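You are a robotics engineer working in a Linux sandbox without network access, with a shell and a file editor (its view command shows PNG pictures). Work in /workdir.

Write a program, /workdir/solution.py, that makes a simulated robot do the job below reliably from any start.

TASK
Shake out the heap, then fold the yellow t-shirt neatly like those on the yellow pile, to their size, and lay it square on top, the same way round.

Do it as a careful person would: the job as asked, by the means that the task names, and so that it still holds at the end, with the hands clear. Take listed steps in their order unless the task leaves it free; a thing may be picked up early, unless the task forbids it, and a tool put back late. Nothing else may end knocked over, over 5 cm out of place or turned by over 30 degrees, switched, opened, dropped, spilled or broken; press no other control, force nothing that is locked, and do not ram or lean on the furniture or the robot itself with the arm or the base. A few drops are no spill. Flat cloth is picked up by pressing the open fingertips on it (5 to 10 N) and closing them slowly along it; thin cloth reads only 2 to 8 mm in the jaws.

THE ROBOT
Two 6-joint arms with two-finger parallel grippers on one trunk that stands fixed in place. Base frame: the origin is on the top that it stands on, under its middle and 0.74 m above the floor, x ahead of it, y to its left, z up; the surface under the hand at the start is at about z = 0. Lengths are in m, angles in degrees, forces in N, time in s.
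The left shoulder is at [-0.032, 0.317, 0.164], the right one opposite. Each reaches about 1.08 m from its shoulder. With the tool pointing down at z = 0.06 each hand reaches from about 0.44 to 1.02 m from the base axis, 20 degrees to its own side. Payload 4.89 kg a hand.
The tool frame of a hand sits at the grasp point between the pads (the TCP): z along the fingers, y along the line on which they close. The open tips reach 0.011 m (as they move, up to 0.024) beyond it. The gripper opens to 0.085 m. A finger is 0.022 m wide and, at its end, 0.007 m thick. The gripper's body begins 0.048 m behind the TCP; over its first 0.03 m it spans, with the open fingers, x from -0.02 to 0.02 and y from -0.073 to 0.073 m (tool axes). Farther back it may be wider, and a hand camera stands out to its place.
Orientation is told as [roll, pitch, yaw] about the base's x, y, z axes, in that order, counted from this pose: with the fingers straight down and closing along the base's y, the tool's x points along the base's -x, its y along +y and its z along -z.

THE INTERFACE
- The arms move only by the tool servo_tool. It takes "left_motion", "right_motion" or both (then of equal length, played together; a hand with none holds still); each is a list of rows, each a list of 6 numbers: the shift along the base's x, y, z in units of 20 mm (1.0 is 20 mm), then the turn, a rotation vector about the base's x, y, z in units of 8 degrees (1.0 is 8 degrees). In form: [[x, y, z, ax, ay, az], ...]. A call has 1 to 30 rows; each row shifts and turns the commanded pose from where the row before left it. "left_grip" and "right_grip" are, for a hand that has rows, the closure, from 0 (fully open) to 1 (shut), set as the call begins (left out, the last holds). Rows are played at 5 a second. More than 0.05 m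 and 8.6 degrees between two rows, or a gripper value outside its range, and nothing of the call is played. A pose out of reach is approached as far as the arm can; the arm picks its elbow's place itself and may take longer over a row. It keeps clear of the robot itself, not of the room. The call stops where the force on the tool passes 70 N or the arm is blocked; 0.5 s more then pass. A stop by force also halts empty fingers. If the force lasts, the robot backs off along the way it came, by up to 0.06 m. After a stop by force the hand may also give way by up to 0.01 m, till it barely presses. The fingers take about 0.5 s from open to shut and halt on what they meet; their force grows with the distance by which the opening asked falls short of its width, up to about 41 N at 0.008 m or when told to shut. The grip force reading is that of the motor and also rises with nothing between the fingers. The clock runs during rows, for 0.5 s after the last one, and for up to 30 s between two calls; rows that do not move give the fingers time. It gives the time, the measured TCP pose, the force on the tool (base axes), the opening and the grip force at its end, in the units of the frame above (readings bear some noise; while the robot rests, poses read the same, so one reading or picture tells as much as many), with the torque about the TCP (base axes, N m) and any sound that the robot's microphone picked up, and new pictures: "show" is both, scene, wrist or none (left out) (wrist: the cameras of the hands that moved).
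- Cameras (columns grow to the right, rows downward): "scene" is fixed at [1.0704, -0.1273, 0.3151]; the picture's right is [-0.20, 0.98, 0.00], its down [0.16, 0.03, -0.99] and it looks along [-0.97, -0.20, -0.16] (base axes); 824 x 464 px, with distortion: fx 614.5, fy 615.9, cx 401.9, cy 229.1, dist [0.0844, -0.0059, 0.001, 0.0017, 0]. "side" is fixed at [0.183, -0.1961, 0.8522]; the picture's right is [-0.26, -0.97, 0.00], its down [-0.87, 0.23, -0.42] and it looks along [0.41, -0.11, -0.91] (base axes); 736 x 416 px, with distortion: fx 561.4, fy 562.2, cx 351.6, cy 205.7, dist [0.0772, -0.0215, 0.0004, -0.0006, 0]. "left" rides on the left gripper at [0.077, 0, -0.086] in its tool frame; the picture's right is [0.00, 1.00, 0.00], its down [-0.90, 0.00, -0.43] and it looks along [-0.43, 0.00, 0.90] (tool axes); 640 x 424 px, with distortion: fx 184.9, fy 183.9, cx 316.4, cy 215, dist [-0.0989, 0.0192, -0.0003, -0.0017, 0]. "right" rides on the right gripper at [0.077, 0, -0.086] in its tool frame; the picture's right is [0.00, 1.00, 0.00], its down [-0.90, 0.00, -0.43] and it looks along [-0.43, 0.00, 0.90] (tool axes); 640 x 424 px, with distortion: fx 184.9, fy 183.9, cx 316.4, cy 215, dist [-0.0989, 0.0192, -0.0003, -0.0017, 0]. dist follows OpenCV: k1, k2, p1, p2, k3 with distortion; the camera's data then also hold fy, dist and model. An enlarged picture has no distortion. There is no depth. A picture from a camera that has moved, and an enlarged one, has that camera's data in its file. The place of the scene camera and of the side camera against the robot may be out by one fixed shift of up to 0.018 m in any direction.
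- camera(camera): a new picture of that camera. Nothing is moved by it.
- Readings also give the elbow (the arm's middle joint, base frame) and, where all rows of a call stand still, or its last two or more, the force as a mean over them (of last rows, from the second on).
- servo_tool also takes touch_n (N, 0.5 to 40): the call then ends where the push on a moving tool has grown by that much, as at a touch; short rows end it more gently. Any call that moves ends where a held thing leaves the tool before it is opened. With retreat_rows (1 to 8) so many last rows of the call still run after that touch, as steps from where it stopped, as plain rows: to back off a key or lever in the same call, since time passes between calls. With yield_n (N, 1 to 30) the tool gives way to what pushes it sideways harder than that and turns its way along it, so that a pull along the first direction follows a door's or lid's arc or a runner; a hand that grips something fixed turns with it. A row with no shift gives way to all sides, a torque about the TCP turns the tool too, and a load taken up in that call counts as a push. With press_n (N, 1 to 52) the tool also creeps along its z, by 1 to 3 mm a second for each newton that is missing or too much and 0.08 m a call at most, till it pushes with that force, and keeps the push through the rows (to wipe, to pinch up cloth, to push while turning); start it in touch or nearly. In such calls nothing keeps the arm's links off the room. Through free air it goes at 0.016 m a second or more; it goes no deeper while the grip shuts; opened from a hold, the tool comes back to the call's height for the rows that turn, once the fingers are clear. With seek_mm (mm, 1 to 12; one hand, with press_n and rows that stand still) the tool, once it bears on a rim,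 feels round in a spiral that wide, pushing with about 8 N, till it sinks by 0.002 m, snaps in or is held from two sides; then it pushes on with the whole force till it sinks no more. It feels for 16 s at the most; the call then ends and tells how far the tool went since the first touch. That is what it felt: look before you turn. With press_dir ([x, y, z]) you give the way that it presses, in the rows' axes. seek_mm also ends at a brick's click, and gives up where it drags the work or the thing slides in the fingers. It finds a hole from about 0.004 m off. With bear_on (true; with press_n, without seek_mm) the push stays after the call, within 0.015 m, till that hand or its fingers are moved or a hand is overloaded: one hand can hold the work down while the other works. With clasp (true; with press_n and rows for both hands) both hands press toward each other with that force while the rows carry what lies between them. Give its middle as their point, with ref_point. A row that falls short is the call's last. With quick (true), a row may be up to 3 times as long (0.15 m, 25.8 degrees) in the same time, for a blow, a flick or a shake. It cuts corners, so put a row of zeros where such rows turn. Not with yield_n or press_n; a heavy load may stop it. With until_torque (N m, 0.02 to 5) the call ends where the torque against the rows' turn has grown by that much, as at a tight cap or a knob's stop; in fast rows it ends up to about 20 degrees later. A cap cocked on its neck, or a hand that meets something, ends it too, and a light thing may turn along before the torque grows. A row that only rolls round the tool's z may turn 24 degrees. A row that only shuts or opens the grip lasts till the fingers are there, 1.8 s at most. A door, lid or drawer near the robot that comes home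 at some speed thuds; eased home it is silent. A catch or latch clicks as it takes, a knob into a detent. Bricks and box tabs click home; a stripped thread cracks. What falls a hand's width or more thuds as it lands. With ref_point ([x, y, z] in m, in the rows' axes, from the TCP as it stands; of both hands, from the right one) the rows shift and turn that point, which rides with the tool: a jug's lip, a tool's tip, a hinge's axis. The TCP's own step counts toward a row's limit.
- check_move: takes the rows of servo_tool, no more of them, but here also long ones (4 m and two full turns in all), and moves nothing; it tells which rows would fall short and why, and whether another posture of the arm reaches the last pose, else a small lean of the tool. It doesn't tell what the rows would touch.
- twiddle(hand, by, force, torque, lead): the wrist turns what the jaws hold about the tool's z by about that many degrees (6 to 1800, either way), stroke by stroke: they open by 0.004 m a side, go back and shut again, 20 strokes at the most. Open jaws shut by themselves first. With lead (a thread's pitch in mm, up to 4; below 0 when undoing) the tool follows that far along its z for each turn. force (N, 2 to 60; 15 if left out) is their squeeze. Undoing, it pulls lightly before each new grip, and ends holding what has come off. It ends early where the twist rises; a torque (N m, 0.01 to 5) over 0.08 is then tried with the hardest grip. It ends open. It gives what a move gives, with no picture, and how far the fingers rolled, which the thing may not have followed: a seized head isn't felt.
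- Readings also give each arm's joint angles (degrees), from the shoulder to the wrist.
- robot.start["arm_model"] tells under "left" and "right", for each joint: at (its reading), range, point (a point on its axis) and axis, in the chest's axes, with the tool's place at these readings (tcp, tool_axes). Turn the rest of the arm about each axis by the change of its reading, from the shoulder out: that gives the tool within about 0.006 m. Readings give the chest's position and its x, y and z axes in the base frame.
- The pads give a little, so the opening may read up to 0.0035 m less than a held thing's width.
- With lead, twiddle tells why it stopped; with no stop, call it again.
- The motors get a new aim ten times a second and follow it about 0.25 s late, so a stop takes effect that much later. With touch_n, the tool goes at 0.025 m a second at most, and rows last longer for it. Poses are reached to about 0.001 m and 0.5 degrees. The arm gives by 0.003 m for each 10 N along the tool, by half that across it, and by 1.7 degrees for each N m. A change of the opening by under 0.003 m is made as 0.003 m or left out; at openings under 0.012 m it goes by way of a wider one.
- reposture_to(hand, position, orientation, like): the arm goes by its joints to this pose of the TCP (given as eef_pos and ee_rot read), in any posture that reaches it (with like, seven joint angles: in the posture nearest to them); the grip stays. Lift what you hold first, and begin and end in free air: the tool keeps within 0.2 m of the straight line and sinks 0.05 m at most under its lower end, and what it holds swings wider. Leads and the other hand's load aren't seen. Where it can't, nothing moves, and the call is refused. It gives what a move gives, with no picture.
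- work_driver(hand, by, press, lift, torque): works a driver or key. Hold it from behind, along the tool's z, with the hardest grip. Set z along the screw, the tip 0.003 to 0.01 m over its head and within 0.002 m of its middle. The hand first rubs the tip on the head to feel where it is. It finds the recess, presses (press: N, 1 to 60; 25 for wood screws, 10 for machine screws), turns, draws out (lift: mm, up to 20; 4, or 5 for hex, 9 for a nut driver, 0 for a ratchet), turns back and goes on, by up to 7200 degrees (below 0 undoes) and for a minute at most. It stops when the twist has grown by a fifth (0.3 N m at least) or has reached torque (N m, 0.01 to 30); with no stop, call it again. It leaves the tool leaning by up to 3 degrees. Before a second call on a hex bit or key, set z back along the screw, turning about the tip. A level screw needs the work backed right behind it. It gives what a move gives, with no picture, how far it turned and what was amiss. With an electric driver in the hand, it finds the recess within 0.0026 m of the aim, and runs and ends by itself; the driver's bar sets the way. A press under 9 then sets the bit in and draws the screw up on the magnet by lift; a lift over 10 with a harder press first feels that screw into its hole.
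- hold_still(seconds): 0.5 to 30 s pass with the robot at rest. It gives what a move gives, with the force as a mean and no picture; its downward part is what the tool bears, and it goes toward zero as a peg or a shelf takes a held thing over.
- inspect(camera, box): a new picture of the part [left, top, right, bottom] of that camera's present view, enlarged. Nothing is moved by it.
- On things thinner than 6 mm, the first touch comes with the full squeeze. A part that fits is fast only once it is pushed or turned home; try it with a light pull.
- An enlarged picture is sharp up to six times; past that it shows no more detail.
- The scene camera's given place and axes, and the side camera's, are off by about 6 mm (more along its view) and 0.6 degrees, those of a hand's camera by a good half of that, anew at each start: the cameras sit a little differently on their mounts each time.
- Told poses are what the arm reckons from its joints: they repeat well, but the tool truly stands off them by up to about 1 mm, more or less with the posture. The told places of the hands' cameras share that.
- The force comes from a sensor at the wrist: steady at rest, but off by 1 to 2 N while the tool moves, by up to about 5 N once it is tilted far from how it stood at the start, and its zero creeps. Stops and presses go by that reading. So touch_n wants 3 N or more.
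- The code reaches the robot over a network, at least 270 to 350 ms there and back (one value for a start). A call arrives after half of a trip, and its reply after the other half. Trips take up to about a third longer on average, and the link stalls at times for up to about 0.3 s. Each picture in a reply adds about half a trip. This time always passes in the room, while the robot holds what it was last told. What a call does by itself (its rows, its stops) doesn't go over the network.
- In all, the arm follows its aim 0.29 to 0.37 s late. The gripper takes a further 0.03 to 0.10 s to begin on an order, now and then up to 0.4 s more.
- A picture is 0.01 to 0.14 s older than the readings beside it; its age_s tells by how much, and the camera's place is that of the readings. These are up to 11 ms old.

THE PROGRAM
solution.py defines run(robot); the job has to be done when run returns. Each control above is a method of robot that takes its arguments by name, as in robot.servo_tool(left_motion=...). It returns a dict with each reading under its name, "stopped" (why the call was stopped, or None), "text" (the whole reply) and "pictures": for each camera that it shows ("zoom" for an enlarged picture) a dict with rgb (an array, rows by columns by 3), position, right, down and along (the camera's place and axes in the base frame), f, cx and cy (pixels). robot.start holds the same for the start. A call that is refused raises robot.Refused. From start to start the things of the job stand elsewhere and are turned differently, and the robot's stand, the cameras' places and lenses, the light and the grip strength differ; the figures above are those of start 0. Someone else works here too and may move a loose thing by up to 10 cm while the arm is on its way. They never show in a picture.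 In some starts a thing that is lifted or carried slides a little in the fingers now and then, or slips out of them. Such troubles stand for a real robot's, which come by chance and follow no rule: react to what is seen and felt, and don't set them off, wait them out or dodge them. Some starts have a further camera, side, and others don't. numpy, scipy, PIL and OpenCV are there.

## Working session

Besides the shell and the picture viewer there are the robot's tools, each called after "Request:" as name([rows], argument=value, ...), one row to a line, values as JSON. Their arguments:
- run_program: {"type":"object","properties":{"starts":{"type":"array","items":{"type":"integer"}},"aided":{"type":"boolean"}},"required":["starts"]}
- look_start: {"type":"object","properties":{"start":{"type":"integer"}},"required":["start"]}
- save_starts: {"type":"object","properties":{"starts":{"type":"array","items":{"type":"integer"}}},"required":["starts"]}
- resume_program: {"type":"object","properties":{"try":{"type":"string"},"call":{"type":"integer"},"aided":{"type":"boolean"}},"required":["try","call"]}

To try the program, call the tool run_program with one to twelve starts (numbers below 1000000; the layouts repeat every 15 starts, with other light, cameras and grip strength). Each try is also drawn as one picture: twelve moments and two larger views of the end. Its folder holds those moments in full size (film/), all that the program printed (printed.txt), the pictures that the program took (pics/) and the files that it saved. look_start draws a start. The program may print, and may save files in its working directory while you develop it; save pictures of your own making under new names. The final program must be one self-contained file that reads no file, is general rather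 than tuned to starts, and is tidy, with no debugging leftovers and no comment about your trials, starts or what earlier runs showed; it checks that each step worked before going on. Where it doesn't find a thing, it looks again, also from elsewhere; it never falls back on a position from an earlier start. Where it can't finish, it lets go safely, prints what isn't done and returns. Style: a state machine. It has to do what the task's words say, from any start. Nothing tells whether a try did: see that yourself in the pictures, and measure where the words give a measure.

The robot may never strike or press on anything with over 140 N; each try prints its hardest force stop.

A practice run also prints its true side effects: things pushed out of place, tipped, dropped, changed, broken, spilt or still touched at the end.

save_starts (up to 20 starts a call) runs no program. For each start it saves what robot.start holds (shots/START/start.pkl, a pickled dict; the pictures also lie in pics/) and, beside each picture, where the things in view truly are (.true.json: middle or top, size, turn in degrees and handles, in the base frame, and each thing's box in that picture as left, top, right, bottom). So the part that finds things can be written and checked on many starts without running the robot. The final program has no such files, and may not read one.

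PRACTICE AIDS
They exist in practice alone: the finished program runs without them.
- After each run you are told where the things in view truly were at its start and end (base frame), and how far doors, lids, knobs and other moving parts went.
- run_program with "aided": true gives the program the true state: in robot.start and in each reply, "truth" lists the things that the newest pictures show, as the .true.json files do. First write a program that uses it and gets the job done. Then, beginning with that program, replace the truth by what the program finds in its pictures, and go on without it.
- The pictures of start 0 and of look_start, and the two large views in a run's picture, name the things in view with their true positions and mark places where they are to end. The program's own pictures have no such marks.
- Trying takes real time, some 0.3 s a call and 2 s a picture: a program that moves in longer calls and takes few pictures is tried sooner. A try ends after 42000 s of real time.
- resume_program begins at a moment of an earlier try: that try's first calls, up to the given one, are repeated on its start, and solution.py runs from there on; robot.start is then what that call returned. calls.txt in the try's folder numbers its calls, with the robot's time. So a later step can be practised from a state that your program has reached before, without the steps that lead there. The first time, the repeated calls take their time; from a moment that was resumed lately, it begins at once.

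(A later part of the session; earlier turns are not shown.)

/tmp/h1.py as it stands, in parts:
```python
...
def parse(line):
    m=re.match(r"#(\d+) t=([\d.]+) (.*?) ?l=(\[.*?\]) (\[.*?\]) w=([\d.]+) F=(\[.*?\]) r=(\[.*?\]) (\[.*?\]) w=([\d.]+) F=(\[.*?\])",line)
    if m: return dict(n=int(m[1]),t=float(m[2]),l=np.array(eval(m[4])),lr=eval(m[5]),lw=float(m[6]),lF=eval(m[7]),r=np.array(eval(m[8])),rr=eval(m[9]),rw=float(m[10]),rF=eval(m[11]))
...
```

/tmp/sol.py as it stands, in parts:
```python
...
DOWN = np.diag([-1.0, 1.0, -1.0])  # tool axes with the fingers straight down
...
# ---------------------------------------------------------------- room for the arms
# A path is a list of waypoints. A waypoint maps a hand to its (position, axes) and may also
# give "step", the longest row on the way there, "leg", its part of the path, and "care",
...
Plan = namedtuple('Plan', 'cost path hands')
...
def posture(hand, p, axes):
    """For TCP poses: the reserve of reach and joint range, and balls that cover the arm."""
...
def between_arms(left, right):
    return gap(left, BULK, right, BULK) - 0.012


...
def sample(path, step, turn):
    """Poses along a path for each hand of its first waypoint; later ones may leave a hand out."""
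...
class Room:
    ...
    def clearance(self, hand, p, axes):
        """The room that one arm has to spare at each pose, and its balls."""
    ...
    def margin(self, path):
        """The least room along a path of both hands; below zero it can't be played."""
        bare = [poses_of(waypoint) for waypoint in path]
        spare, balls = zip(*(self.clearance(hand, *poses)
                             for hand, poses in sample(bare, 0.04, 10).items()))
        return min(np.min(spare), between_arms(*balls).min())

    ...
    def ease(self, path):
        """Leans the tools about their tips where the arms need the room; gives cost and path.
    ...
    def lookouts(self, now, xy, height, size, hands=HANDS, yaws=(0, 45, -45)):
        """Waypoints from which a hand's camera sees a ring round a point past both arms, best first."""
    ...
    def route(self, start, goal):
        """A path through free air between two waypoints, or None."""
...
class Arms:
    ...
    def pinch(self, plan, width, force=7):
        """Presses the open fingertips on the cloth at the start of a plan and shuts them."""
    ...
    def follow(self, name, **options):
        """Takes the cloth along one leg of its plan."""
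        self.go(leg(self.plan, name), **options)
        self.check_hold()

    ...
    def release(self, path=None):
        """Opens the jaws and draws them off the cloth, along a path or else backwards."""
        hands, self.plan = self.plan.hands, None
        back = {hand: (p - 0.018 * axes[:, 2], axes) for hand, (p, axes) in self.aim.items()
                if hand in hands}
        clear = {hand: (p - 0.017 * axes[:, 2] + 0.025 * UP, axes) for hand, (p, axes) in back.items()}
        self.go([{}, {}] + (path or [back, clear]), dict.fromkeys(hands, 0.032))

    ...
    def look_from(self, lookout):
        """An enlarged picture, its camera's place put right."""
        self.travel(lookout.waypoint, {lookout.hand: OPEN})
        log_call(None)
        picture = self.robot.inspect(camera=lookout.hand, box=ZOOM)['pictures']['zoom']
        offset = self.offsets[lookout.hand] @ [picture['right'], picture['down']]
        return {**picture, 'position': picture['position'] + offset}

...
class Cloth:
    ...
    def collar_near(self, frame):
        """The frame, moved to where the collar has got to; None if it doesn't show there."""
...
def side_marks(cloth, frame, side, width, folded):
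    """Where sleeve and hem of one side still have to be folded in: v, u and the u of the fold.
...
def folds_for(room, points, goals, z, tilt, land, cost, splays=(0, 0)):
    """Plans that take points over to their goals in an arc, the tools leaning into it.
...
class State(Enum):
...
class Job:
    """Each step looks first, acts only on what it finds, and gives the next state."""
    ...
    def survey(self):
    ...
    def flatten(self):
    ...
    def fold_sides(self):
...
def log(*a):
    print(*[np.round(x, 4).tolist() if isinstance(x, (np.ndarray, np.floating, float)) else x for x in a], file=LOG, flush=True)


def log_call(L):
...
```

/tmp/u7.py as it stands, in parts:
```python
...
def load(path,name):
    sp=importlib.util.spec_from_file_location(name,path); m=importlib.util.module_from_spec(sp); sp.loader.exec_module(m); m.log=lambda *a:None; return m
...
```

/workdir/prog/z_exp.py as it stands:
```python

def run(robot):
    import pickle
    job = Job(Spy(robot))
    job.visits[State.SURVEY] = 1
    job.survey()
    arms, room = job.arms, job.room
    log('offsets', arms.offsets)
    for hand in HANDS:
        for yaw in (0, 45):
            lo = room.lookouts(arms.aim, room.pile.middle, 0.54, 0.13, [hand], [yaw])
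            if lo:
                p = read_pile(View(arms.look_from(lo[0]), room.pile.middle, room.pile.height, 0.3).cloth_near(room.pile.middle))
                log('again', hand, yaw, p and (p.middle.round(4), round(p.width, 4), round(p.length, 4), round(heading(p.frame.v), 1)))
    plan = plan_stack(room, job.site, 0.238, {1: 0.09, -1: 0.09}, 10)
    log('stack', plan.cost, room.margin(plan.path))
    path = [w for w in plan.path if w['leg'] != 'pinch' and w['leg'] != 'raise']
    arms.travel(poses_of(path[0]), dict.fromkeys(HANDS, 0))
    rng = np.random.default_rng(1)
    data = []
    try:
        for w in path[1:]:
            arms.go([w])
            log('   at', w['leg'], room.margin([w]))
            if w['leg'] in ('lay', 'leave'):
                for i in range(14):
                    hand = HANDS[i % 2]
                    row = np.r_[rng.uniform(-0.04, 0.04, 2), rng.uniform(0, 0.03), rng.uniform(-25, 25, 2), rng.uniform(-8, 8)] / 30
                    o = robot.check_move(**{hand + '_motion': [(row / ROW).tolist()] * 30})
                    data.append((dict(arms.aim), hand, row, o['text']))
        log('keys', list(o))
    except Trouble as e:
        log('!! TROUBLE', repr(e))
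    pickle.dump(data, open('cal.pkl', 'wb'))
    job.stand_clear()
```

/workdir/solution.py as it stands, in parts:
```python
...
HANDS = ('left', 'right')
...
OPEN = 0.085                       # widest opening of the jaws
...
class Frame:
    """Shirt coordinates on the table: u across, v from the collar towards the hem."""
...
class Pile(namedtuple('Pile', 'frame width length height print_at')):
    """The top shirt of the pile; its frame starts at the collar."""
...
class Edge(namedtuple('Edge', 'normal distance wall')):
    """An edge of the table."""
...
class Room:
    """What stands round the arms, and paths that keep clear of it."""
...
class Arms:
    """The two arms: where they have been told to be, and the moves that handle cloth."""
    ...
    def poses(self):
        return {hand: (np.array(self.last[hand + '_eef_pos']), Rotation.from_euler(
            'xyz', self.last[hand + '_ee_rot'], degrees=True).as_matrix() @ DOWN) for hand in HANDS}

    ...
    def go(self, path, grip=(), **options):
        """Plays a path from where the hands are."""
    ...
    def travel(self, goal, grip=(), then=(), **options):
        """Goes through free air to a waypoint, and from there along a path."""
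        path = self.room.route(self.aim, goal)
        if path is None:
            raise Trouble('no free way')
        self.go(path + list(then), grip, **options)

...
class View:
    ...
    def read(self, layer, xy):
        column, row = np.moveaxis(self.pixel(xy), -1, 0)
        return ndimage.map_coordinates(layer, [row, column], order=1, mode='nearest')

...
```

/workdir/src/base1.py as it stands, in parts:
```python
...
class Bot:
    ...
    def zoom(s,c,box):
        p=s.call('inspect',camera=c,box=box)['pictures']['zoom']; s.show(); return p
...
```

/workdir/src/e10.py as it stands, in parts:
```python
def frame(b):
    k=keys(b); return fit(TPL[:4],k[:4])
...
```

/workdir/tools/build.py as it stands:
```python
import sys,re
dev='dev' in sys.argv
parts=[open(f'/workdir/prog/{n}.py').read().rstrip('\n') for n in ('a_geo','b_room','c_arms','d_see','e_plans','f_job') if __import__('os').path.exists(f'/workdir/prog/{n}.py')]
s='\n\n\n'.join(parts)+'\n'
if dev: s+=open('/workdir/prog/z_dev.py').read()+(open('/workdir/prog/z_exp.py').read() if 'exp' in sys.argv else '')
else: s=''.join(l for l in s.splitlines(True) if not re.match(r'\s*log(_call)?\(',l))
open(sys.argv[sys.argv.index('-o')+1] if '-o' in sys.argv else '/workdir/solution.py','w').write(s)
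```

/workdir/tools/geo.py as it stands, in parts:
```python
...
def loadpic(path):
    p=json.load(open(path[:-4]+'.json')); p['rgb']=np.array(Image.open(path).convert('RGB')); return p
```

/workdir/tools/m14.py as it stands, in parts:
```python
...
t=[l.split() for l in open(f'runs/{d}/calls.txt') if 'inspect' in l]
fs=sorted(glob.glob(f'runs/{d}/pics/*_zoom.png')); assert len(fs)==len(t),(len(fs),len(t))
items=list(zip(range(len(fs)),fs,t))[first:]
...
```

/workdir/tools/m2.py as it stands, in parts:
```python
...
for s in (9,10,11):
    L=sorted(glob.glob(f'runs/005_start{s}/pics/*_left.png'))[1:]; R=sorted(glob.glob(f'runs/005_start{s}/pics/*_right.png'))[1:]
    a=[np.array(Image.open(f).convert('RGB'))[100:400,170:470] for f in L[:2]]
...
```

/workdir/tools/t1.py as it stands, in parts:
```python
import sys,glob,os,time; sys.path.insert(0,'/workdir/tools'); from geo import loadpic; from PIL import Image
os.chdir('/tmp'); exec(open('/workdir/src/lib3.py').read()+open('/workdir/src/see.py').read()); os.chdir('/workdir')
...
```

View /workdir/runs/031_start375/film.png

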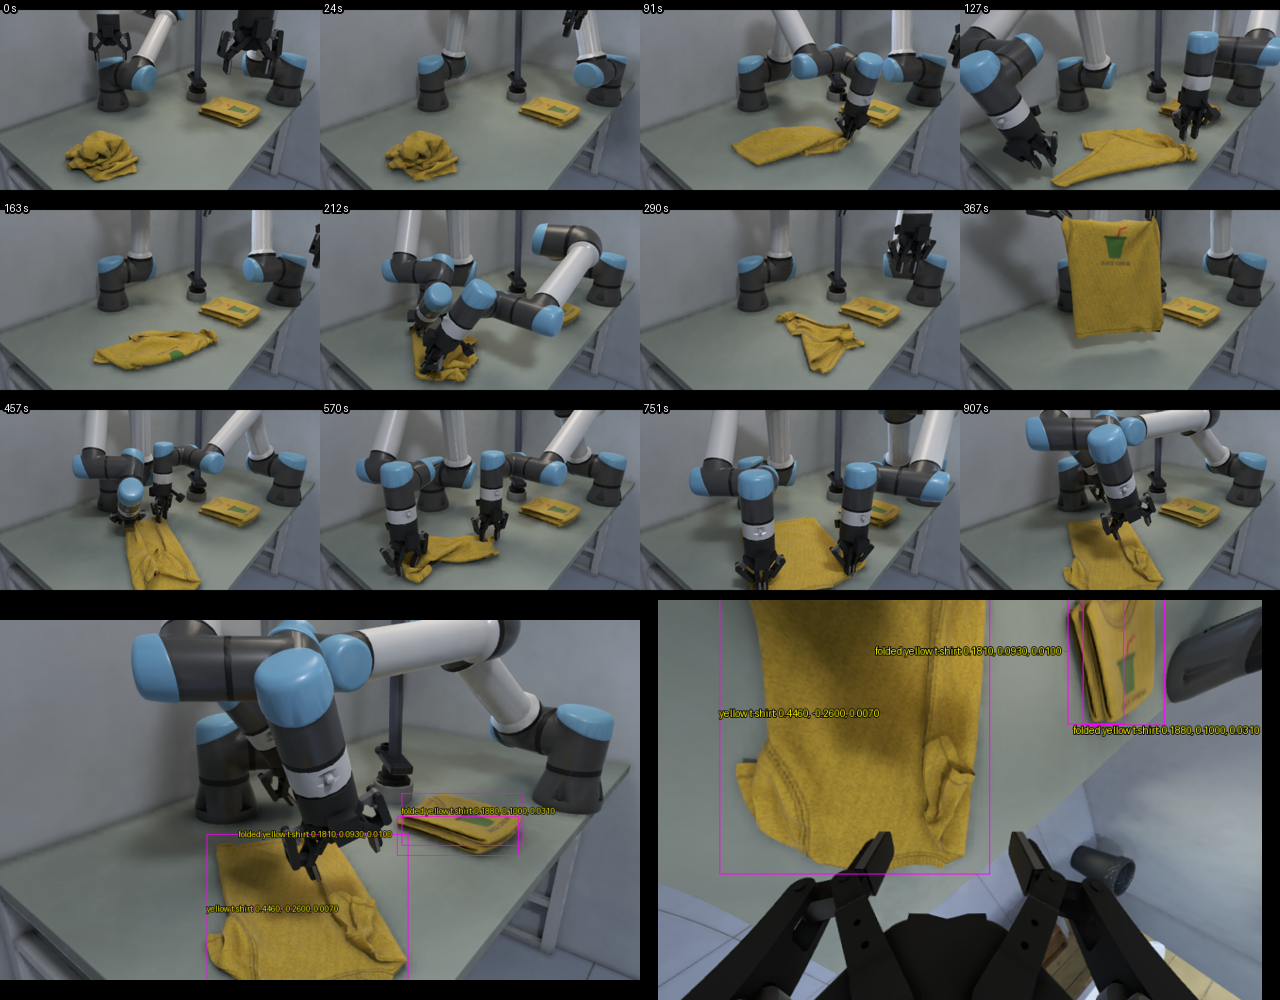

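```bash
cd /workdir; python tools/build.py dev -o /tmp/sol.py; cat > tools/replay.py <<'EOF'
# feeds recorded pictures to the program on a kinematic stand-in
import sys,glob,os,json;sys.path.insert(0,'/workdir/tools'); sys.path.insert(0,'/tmp')
from geo import *
from dry import Dry
os.chdir('/tmp'); import sol as S; os.chdir('/workdir')
S.LIMIT=1e9
class Refused(Exception): pass
class Rep(Dry):
    Refused=Refused
    def __init__(s,d):
        s.d=d; s.zoom=sorted(glob.glob(d+'/*_zoom.png')); s.wr=sorted(glob.glob(d+'/*_left.png'))[1:]; s.k=0; s.j=0; s.calls=[]
        l,r=[loadpic(f'{d}/000_{h}.png') for h in ('left','right')]
        super().__init__(*[np.array(p['position'])-S.DOWN@S.LENS for p in (l,r)],[None])
    def servo_tool(s,**k):
        s.calls.append(k); o=super().servo_tool(**k)
        if k.get('show'):
            o['pictures']={h:loadpic(s.wr[s.j].replace('left',h)) for h in S.HANDS}; s.j+=1
        return o
    def inspect(s,**k):
        o=super().inspect(**k); o['pictures']={'zoom':loadpic(s.zoom[s.k])}; s.k+=1; return o
def surveyed(d):
    r=Rep(d); job=S.Job(r); job.visits[S.State.SURVEY]=1; job.survey(); return r,job
EOF
cat > /tmp/a1.py <<'EOF'
import sys; sys.path.insert(0,'/workdir/tools')
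from replay import *
import pickle
S.LOG=sys.stdout
r,job=surveyed('keep/375')
job.room.caution=0.003
r.k=len(r.zoom)-1; job.spot=job.site(0,0.21)
print(job.flatten()); n=len(r.calls); before=dict(job.arms.aim)
print(job.fold_sides())
room=job.room; aim=dict(job.arms.aim)
print('margin now',room.margin([aim]))
for h in S.HANDS: print(h,room.clearance(h,aim[h][0][None],aim[h][1][None])[0])
b=[S.posture(h,aim[h][0][None],aim[h][1][None])[1] for h in S.HANDS]; print('between',S.between_arms(*b))
pickle.dump((room.edges,room.pile,before,r.calls[n:],aim,job.spot),open('/tmp/a1.pkl','wb'))
for lo in room.lookouts(aim,job.spot,0.54,0.27)[:4]:
    path=room.route(aim,lo.waypoint)
    s=S.sample([aim]+path,0.02,4)
    cl=[room.clearance(h,*s[h]) for h in S.HANDS]
    print(lo.hand,[{h:w[h][0].round(2).tolist() for h in w} for w in path])
    print(cl[0][0][:10].round(3),cl[1][0][:10].round(3),S.between_arms(cl[0][1],cl[1][1])[:10].round(3))
EOF
python /tmp/a1.py 2>&1 | grep -v "rehearse\|^site\|floor" | cut -c1-260
```

```text
#1 t=2.1  l=[0.48,-0.031,0.31] [0,0,0] w=0.085 F=[0,0,0] r=[0.48,-0.395,0.273] [0,0,0] w=0.085 F=[0,0,0]
#2 t=4.6  l=[0.48,0.26,0.42] [0,0,0] w=0.085 F=[0,0,0] r=[0.48,-0.26,0.42] [0,0,0] w=0.085 F=[0,0,0]
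#3 t=6.5  l=[0.34,0.26,0.42] [0,32,0] w=0.085 F=[0,0,0] r=[0.34,-0.26,0.42] [0,32,0] w=0.085 F=[0,0,0]
edges [(45, 0.392, False), (135, 0.68, True), (-135, 0.392, True), (-45, 0.792, False)]
#4 t=9.4  l=[0.247,0.177,0.368] [-4,14,44] w=0.085 F=[0,0,0] r=[0.5,0.1,0.28] [0,0,0] w=0.085 F=[0,0,0]
#5 inspect
#6 t=11.8  l=[0.099,0.093,0.399] [-10,-10,44] w=0.085 F=[0,0,0] r=[0.5,0.1,0.28] [0,0,0] w=0.085 F=[0,0,0]
#7 inspect
#8 t=15.5  l=[0.247,0.003,0.368] [4,14,-44] w=0.085 F=[0,0,0] r=[0.5,0.1,0.28] [0,0,0] w=0.085 F=[0,0,0]
#9 inspect
#10 t=18.1  l=[0.147,0.173,0.404] [-4,-13,-45] w=0.085 F=[0,0,0] r=[0.5,0.1,0.28] [0,0,0] w=0.085 F=[0,0,0]
#11 inspect
#12 t=21.0  l=[0.42,0.3,0.28] [0,0,0] w=0.085 F=[0,0,0] r=[0.294,0.096,0.373] [10,10,47] w=0.085 F=[0,0,0]
#13 inspect
#14 t=23.3  l=[0.42,0.48,0.28] [0,0,0] w=0.085 F=[0,0,0] r=[0.294,0.096,0.373] [10,10,47] w=0.085 F=[0,0,0]
#15 inspect
#16 t=27.1  l=[0.42,0.48,0.28] [0,0,0] w=0.085 F=[0,0,0] r=[0.294,0.084,0.373] [-10,10,-47] w=0.085 F=[0,0,0]
#17 inspect
#18 t=29.4  l=[0.42,0.3,0.28] [0,0,0] w=0.085 F=[0,0,0] r=[0.294,0.084,0.373] [-10,10,-47] w=0.085 F=[0,0,0]
#19 inspect
print [0.218, 0.1252, 0.0331, 0.0024, -0.0029, 0.0055, -0.0019] 28 0.0007
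#20 t=33.6  l=[0.203,0.09,0.364] [0,0,0] w=0.085 F=[0,0,0] r=[0.5,0.1,0.28] [0,0,0] w=0.085 F=[0,0,0]
#21 inspect
pile [0.1876, 0.0997] 42.2737 0.1768 0.2183 0.0331
chosen [0.6501, -0.2043] -167.7263
#22 t=36.5  l=[0.42,0.1,0.28] [0,0,0] w=0.085 F=[0,0,0] r=[0.491,-0.164,0.448] [-11,6,-2] w=0.085 F=[0,0,0]
#23 inspect
see 0.0021 0.0029 0.009 0.4273 0.312 0.0 -167.8971 -167.5484
State.FOLD_SIDES
   collar 0.0021 [0.0004, 0.0014] 2.4767
   sides 0.4253 [(0.143, 0.139), (0.167, 0.175), (0.175, 0.175), (0.156, 0.154), (0.159, 0.154), (0.159, 0.155)]
   marks 1 [[0.1111, 0.156, 0.0934], [0.4053, 0.138, 0.1084]]
#24 t=40.5  l=[0.222,-0.147,0.024] [0,0,11] w=0.03500000000000001 F=[0,0,6] r=[0.507,-0.072,0.024] [0,0,11] w=0.03500000000000001 F=[0,0,6]
#25 t=41.8  l=[0.222,-0.147,0.024] [0,0,11] w=0.003 F=[0,0,6] r=[0.507,-0.072,0.024] [0,0,11] w=0.003 F=[0,0,6]
#26 t=44.9  l=[0.243,-0.217,0.033] [36,12,20] w=0.003 F=[0,0,6] r=[0.539,-0.201,0.036] [21,13,18] w=0.003 F=[0,0,6]
#27 t=46.8  l=[0.255,-0.234,0.085] [36,12,20] w=0.032 F=[0,0,0] r=[0.55,-0.211,0.093] [21,13,18] w=0.032 F=[0,0,0]
State.FOLD_SIDES
margin now 0.007871300158851947
left [0.04880091]
right [0.07209856]
between [0.0078713]
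right [{'left': [0.26, -0.23, 0.14], 'right': [0.55, -0.21, 0.14]}, {'left': [0.42, 0.1, 0.28], 'right': [0.52, -0.25, 0.44]}]
[0.049 0.044 0.039 0.034 0.051 0.068 0.084 0.1   0.116 0.121] [0.072 0.072 0.072 0.072 0.072 0.072 0.072 0.072 0.072 0.071] [0.008 0.008 0.008 0.007 0.012 0.019 0.029 0.041 0.055 0.056]
right [{'left': [0.26, -0.23, 0.14], 'right': [0.55, -0.21, 0.14]}, {'left': [0.42, 0.1, 0.28], 'right': [0.48, -0.16, 0.45]}]
[0.049 0.044 0.039 0.034 0.051 0.068 0.084 0.1   0.116 0.121] [0.072 0.072 0.072 0.072 0.072 0.071 0.07  0.07  0.069 0.068] [0.008 0.008 0.008 0.007 0.011 0.018 0.028 0.039 0.042 0.036]
right [{'left': [0.26, -0.23, 0.14], 'right': [0.55, -0.21, 0.14]}, {'left': [0.42, 0.3, 0.28], 'right': [0.52, -0.25, 0.44]}]
[0.049 0.044 0.039 0.034 0.052 0.07  0.087 0.104 0.121 0.121] [0.072 0.072 0.072 0.072 0.072 0.072 0.072 0.072 0.072 0.072] [0.008 0.008 0.008 0.007 0.01  0.015 0.023 0.033 0.046 0.061]
right [{'left': [0.26, -0.23, 0.14], 'right': [0.55, -0.21, 0.14]}, {'left': [0.42, 0.3, 0.28], 'right': [0.48, -0.16, 0.45]}]
[0.049 0.044 0.039 0.034 0.052 0.07  0.087 0.104 0.121 0.121] [0.072 0.072 0.072 0.072 0.072 0.071 0.071 0.07  0.07  0.07 ] [0.008 0.008 0.008 0.007 0.012 0.018 0.027 0.039 0.053 0.049]
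```

```bash
cd /workdir; ls runs/031_start375/film; python - <<'EOF'
from PIL import Image
import glob
fs=sorted(glob.glob('/workdir/runs/031_start375/film/*'))
for f in fs: print(f,Image.open(f).size)
EOF
```

```text
00_0s.png
01_24s.png
02_91s.png
03_127s.png
04_163s.png
05_212s.png
06_290s.png
07_367s.png
08_457s.png
09_570s.png
10_751s.png
11_907s.png
/workdir/runs/031_start375/film/00_0s.png (640, 400)
/workdir/runs/031_start375/film/01_24s.png (640, 400)
/workdir/runs/031_start375/film/02_91s.png (640, 400)
/workdir/runs/031_start375/film/03_127s.png (640, 400)
/workdir/runs/031_start375/film/04_163s.png (640, 400)
/workdir/runs/031_start375/film/05_212s.png (640, 400)
/workdir/runs/031_start375/film/06_290s.png (640, 400)
/workdir/runs/031_start375/film/07_367s.png (640, 400)
/workdir/runs/031_start375/film/08_457s.png (640, 400)
/workdir/runs/031_start375/film/09_570s.png (640, 400)
/workdir/runs/031_start375/film/10_751s.png (640, 400)
/workdir/runs/031_start375/film/11_907s.png (640, 400)
```

```bash
cd /workdir; python - <<'EOF'
from PIL import Image
im=Image.open('runs/031_start375/film/11_907s.png').resize((1280,800),Image.LANCZOS); im.save('view/z1.png')
EOF
```

```text
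(no output)
```

View /workdir/view/z1.png

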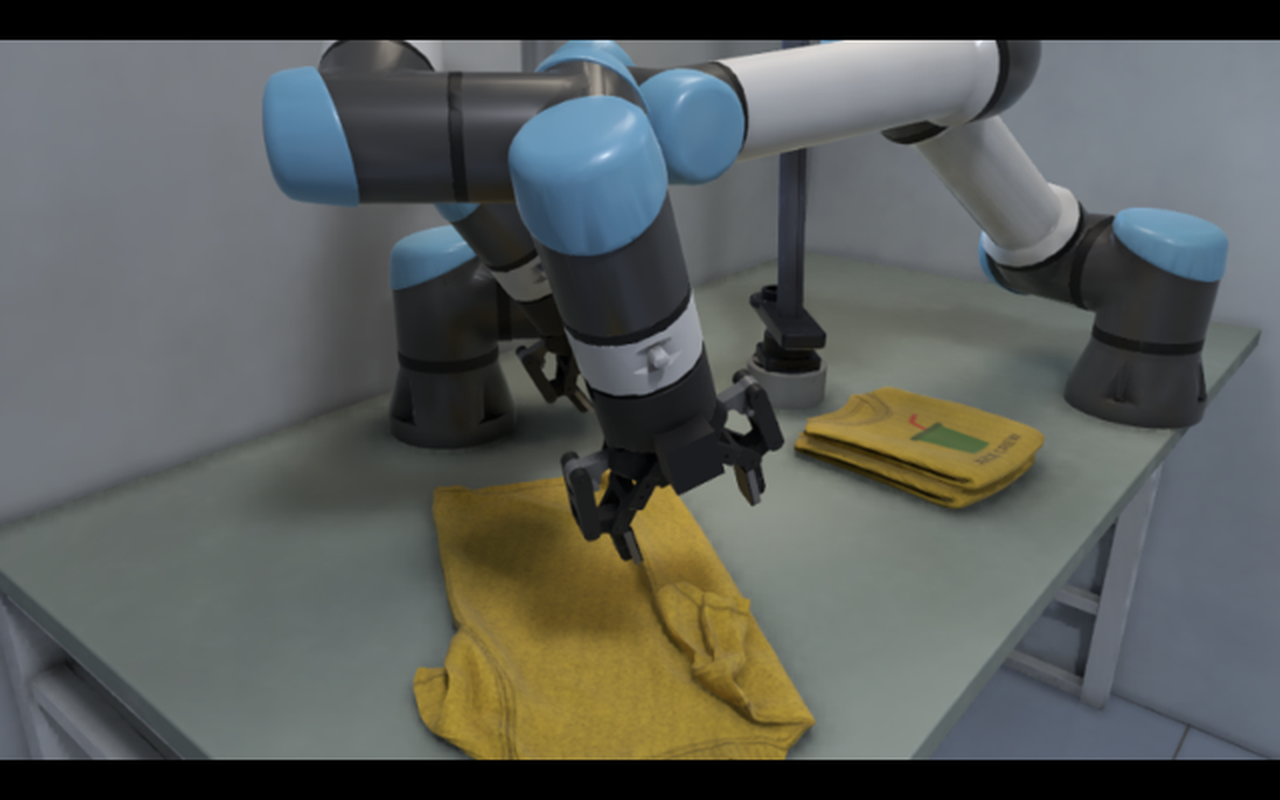

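```bash
cd /workdir; cat > /tmp/a2.py <<'EOF'
import sys; sys.path.insert(0,'/workdir/tools')
from replay import *
import pickle,itertools
r,job=surveyed('keep/375')
room=job.room; room.caution=0.003
r.k=len(r.zoom)-1; job.spot=job.site(0,0.21)
print(job.flatten()); before=dict(job.arms.aim)
cloth=job.cloth; frame=cloth.collar_near(job.frame); side=1
marks=S.side_marks(cloth,frame,side,room.pile.width,[])
plans=list(S.folds_for(room,[frame(side*u,v) for v,u,_ in marks],[frame(side*(2*c-u),v) for v,u,c in marks],0.003,35,0.012,0))
def rep(w):
    cl=[room.clearance(h,w[h][0][None],w[h][1][None]) for h in S.HANDS]
    return np.round([cl[0][0][0],cl[1][0][0],S.between_arms(cl[0][1],cl[1][1])[0]],3)
for p in plans:
    c,path=room.ease(p.path)
    print(p.hands,round(p.cost,4),round(room.margin(p.path),4),round(c,4),round(room.margin(path),4))
    if p.hands==('left','right') and c<1:
        job.arms.aim=dict(before); 
        for h in S.HANDS: r.p[h]=before[h][0].copy(); r.R[h]=before[h][1]@S.DOWN.T
        n=len(r.calls)
        job.arms.pinch(S.Plan(c,path,p.hands),0.035); job.arms.follow('fold'); print('  laid',rep(job.arms.aim)); job.arms.release()
        aim=dict(job.arms.aim); print('  released',rep(aim),[len(k['left_motion']) for k in r.calls[n:]])
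        print({h:(aim[h][0].round(3),S.Rotation.from_matrix(aim[h][1]@S.DOWN.T).as_euler('xyz',degrees=True).round()) for h in aim})
        for lo in room.lookouts(aim,job.spot,0.54,0.27)[:3]:
            path=room.route(aim,lo.waypoint)
            s=S.sample([aim]+path,0.02,4)
            cl=[room.clearance(h,*s[h]) for h in S.HANDS]
            print(lo.hand,[{h:w[h][0].round(2).tolist() for h in w} for w in path])
            print(cl[0][0][:10].round(3),cl[1][0][:10].round(3),S.between_arms(cl[0][1],cl[1][1])[:10].round(3))
        pickle.dump((room.edges,room.pile,before,r.calls[n:],aim,job.spot),open('/tmp/a2.pkl','wb'))
EOF
python /tmp/a2.py 2>&1 | cut -c1-260
```

```text
State.FOLD_SIDES
('left', 'right') 0.0056 -0.1385 inf -0.1385
('left', 'right') 0.0031 -0.1385 0.0376 0.0089
  laid [0.04  0.01  0.077]
  released [0.017 0.037 0.071] [25, 1, 11, 4]
{'left': (array([ 0.536, -0.215,  0.092]), array([ -20.,    0., -169.])), 'right': (array([ 0.27 , -0.239,  0.069]), array([54., 22., 33.]))}
right [{'left': [0.54, -0.21, 0.1], 'right': [0.27, -0.24, 0.1]}, {'left': [0.49, -0.06, 0.2], 'right': [0.34, -0.2, 0.14]}, {'left': [0.42, 0.1, 0.28], 'right': [0.48, -0.16, 0.45]}]
[0.017 0.016 0.015 0.018 0.02  0.022 0.025 0.028 0.03  0.033] [0.037 0.028 0.02  0.024 0.027 0.031 0.034 0.038 0.042 0.046] [0.071 0.069 0.067 0.064 0.062 0.06  0.059 0.058 0.058 0.059]
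right [{'left': [0.54, -0.21, 0.1], 'right': [0.27, -0.24, 0.1]}, {'left': [0.49, -0.06, 0.2], 'right': [0.34, -0.2, 0.14]}, {'left': [0.42, 0.1, 0.28], 'right': [0.52, -0.25, 0.44]}]
[0.017 0.016 0.015 0.018 0.02  0.022 0.025 0.028 0.03  0.033] [0.037 0.028 0.02  0.024 0.027 0.031 0.034 0.038 0.042 0.046] [0.071 0.069 0.067 0.064 0.062 0.06  0.059 0.058 0.058 0.059]
right [{'left': [0.54, -0.21, 0.1], 'right': [0.27, -0.24, 0.1]}, {'left': [0.49, 0.05, 0.2], 'right': [0.34, -0.2, 0.14]}, {'left': [0.42, 0.3, 0.28], 'right': [0.48, -0.16, 0.45]}]
[0.017 0.016 0.015 0.022 0.029 0.035 0.042 0.048 0.055 0.062] [0.037 0.028 0.02  0.024 0.027 0.031 0.034 0.038 0.042 0.046] [0.071 0.069 0.067 0.068 0.07  0.073 0.076 0.08  0.085 0.091]
('left', 'right') 0.0031 -0.1385 inf -0.1385
('left', 'right') 0.0006 -0.1385 0.0376 0.0089
  laid [0.04 0.01 0.04]
  released [0.017 0.037 0.033] [17, 1, 11, 4]
{'left': (array([ 0.536, -0.215,  0.092]), array([20.,  0., 11.])), 'right': (array([ 0.27 , -0.239,  0.069]), array([54., 22., 33.]))}
right [{'left': [0.54, -0.21, 0.1], 'right': [0.27, -0.24, 0.1]}, {'left': [0.49, -0.07, 0.2], 'right': [0.34, -0.2, 0.14]}, {'left': [0.42, 0.1, 0.28], 'right': [0.48, -0.16, 0.45]}]
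[0.017 0.016 0.015 0.027 0.039 0.05  0.061 0.071 0.081 0.091] [0.037 0.028 0.02  0.028 0.036 0.045 0.054 0.063 0.072 0.075] [0.033 0.032 0.032 0.028 0.029 0.033 0.04  0.048 0.046 0.045]
right [{'left': [0.54, -0.21, 0.1], 'right': [0.27, -0.24, 0.1]}, {'left': [0.49, -0.06, 0.2], 'right': [0.34, -0.2, 0.14]}, {'left': [0.42, 0.1, 0.28], 'right': [0.52, -0.25, 0.44]}]
[0.017 0.016 0.015 0.028 0.04  0.052 0.063 0.074 0.085 0.095] [0.037 0.028 0.02  0.028 0.036 0.045 0.054 0.063 0.072 0.075] [0.033 0.032 0.032 0.029 0.03  0.035 0.043 0.051 0.049 0.049]
right [{'left': [0.54, -0.21, 0.1], 'right': [0.27, -0.24, 0.1]}, {'left': [0.49, 0.05, 0.2], 'right': [0.34, -0.2, 0.14]}, {'left': [0.42, 0.3, 0.28], 'right': [0.48, -0.16, 0.45]}]
[0.017 0.016 0.015 0.03  0.044 0.057 0.07  0.083 0.096 0.108] [0.037 0.028 0.02  0.025 0.031 0.036 0.042 0.047 0.054 0.06 ] [0.033 0.032 0.032 0.035 0.041 0.049 0.058 0.067 0.078 0.084]
('right', 'left') 0.0056 -0.0449 inf -0.0449
('right', 'left') 0.0031 -0.0449 inf -0.0449
('right', 'left') 0.0031 -0.0428 0.0005 0.0165
('right', 'left') 0.0006 -0.0428 0.0015 0.0131
```

```bash
cd /workdir; cp solution.py prog_v7/solution_031.py; cat > /tmp/mk.py <<'EOF'
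import sys,pickle; sys.path.insert(0,'/workdir/tools')
from replay import *
edges,pile,before,calls,aim,spot=pickle.load(open('/tmp/a1.pkl','rb'))
src=f'''

def run(robot):
    A = np.array
    room = Room()
    room.edges = [Edge(A(n), d, w) for n, d, w in {[(e.normal.tolist(),float(e.distance),bool(e.wall)) for e in edges]!r}]
    room.pile = Pile(Frame(A({pile.frame.o.tolist()}), A({pile.frame.v.tolist()})), {float(pile.width)}, {float(pile.length)}, {float(pile.height)}, 0.145)
    arms = Arms(robot, room)
    before = {{h: (A(p), A(a)) for h, (p, a) in { {h:(before[h][0].tolist(),before[h][1].tolist()) for h in before}!r}.items()}}
    arms.travel({{hand: (np.array([0.48, *p[1:]]), axes) for hand, (p, axes) in arms.aim.items()}})
    arms.travel(before)
    for k in {[{a:(b if not isinstance(b,np.floating) else float(b)) for a,b in k.items()} for k in calls if 'press_n' not in k]!r}:
        arms.last = robot.servo_tool(**k)
        log_call(arms.last)
    arms.aim = arms.poses()
    log('margin', room.margin([arms.aim]))
    def chk(name, **k):
        o = robot.check_move(**k)
        log('CHECK', name, o['text'][:420].replace(chr(10), ' | '))
    up = lambda s, n: [[0, 0, s / 0.02, 0, 0, 0]] * n
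    spot = A({spot.tolist()})
    for n in range(3):
        lo = room.lookouts(arms.aim, spot, 0.54, 0.27)[n]
        try:
            arms.travel(lo.waypoint, {{lo.hand: OPEN}})
            log('got out')
            log(arms.last['text'])
            return
        except Trouble as e:
            log('TROUBLE', e, room.margin([arms.aim]))
            log(arms.last['text'])
    chk('both up 5', left_motion=up(0.045, 1), right_motion=up(0.045, 1))
    chk('both up 1x5', left_motion=up(0.009, 5), right_motion=up(0.009, 5))
    for hand in HANDS:
        for d in np.r_[np.eye(3), -np.eye(3)]:
            for s in (0.01, 0.04):
                chk(f'{{hand}} {{d}} {{s}}', **{{hand + '_motion': [list(d * s / 0.02) + [0, 0, 0]]}})
    try:
        path = room.route(arms.aim, lo.waypoint)
        arms.go([{{**w, 'step': 0.012}} for w in path[:1]])
        log('small steps ok', room.margin([arms.aim]))
        arms.go(path[1:])
        log('rest ok')
    except Trouble as e:
        log('TROUBLE', e, room.margin([arms.aim]))
        log(arms.last['text'])
'''
open('/workdir/prog/z_exp.py','w').write(src)
EOF
python /tmp/mk.py; python tools/build.py dev exp; python -c "
import ast;ast.parse(open('/workdir/solution.py').read())"; grep -c "np.float64" solution.py; rm -f log.txt
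```

```text
0
```

Request:
run_program(starts=[375], aided=true)

```text
start 375: the program ran to its end; ended at 32 s after 36 calls; force stops 0; side effects: none; picture: runs/032_start375/film.png
truly, at the start (base frame, m): yellow t-shirt middle [0.493, -0.418, 0.032], its own corners (two of the hem, then the upper outer ends) [[0.456, -0.348, 0.002], [0.493, -0.41, 0.001], [0.424, -0.504, 0.001], [0.54, -0.336, 0.001]], the middle of its top edge [0.507, -0.504, 0.005], 21% lying open
truly, at the end (base frame, m): yellow t-shirt middle [0.493, -0.418, 0.032], its own corners (two of the hem, then the upper outer ends) [[0.456, -0.348, 0.002], [0.493, -0.41, 0.001], [0.424, -0.504, 0.001], [0.54, -0.336, 0.001]], the middle of its top edge [0.507, -0.504, 0.005], 21% lying open; folded yellow t-shirt middle [0.188, 0.1, 0.031], turned 132.0 degrees; folded yellow t-shirt middle [0.181, 0.093, 0.01], turned 129.0 degrees
```

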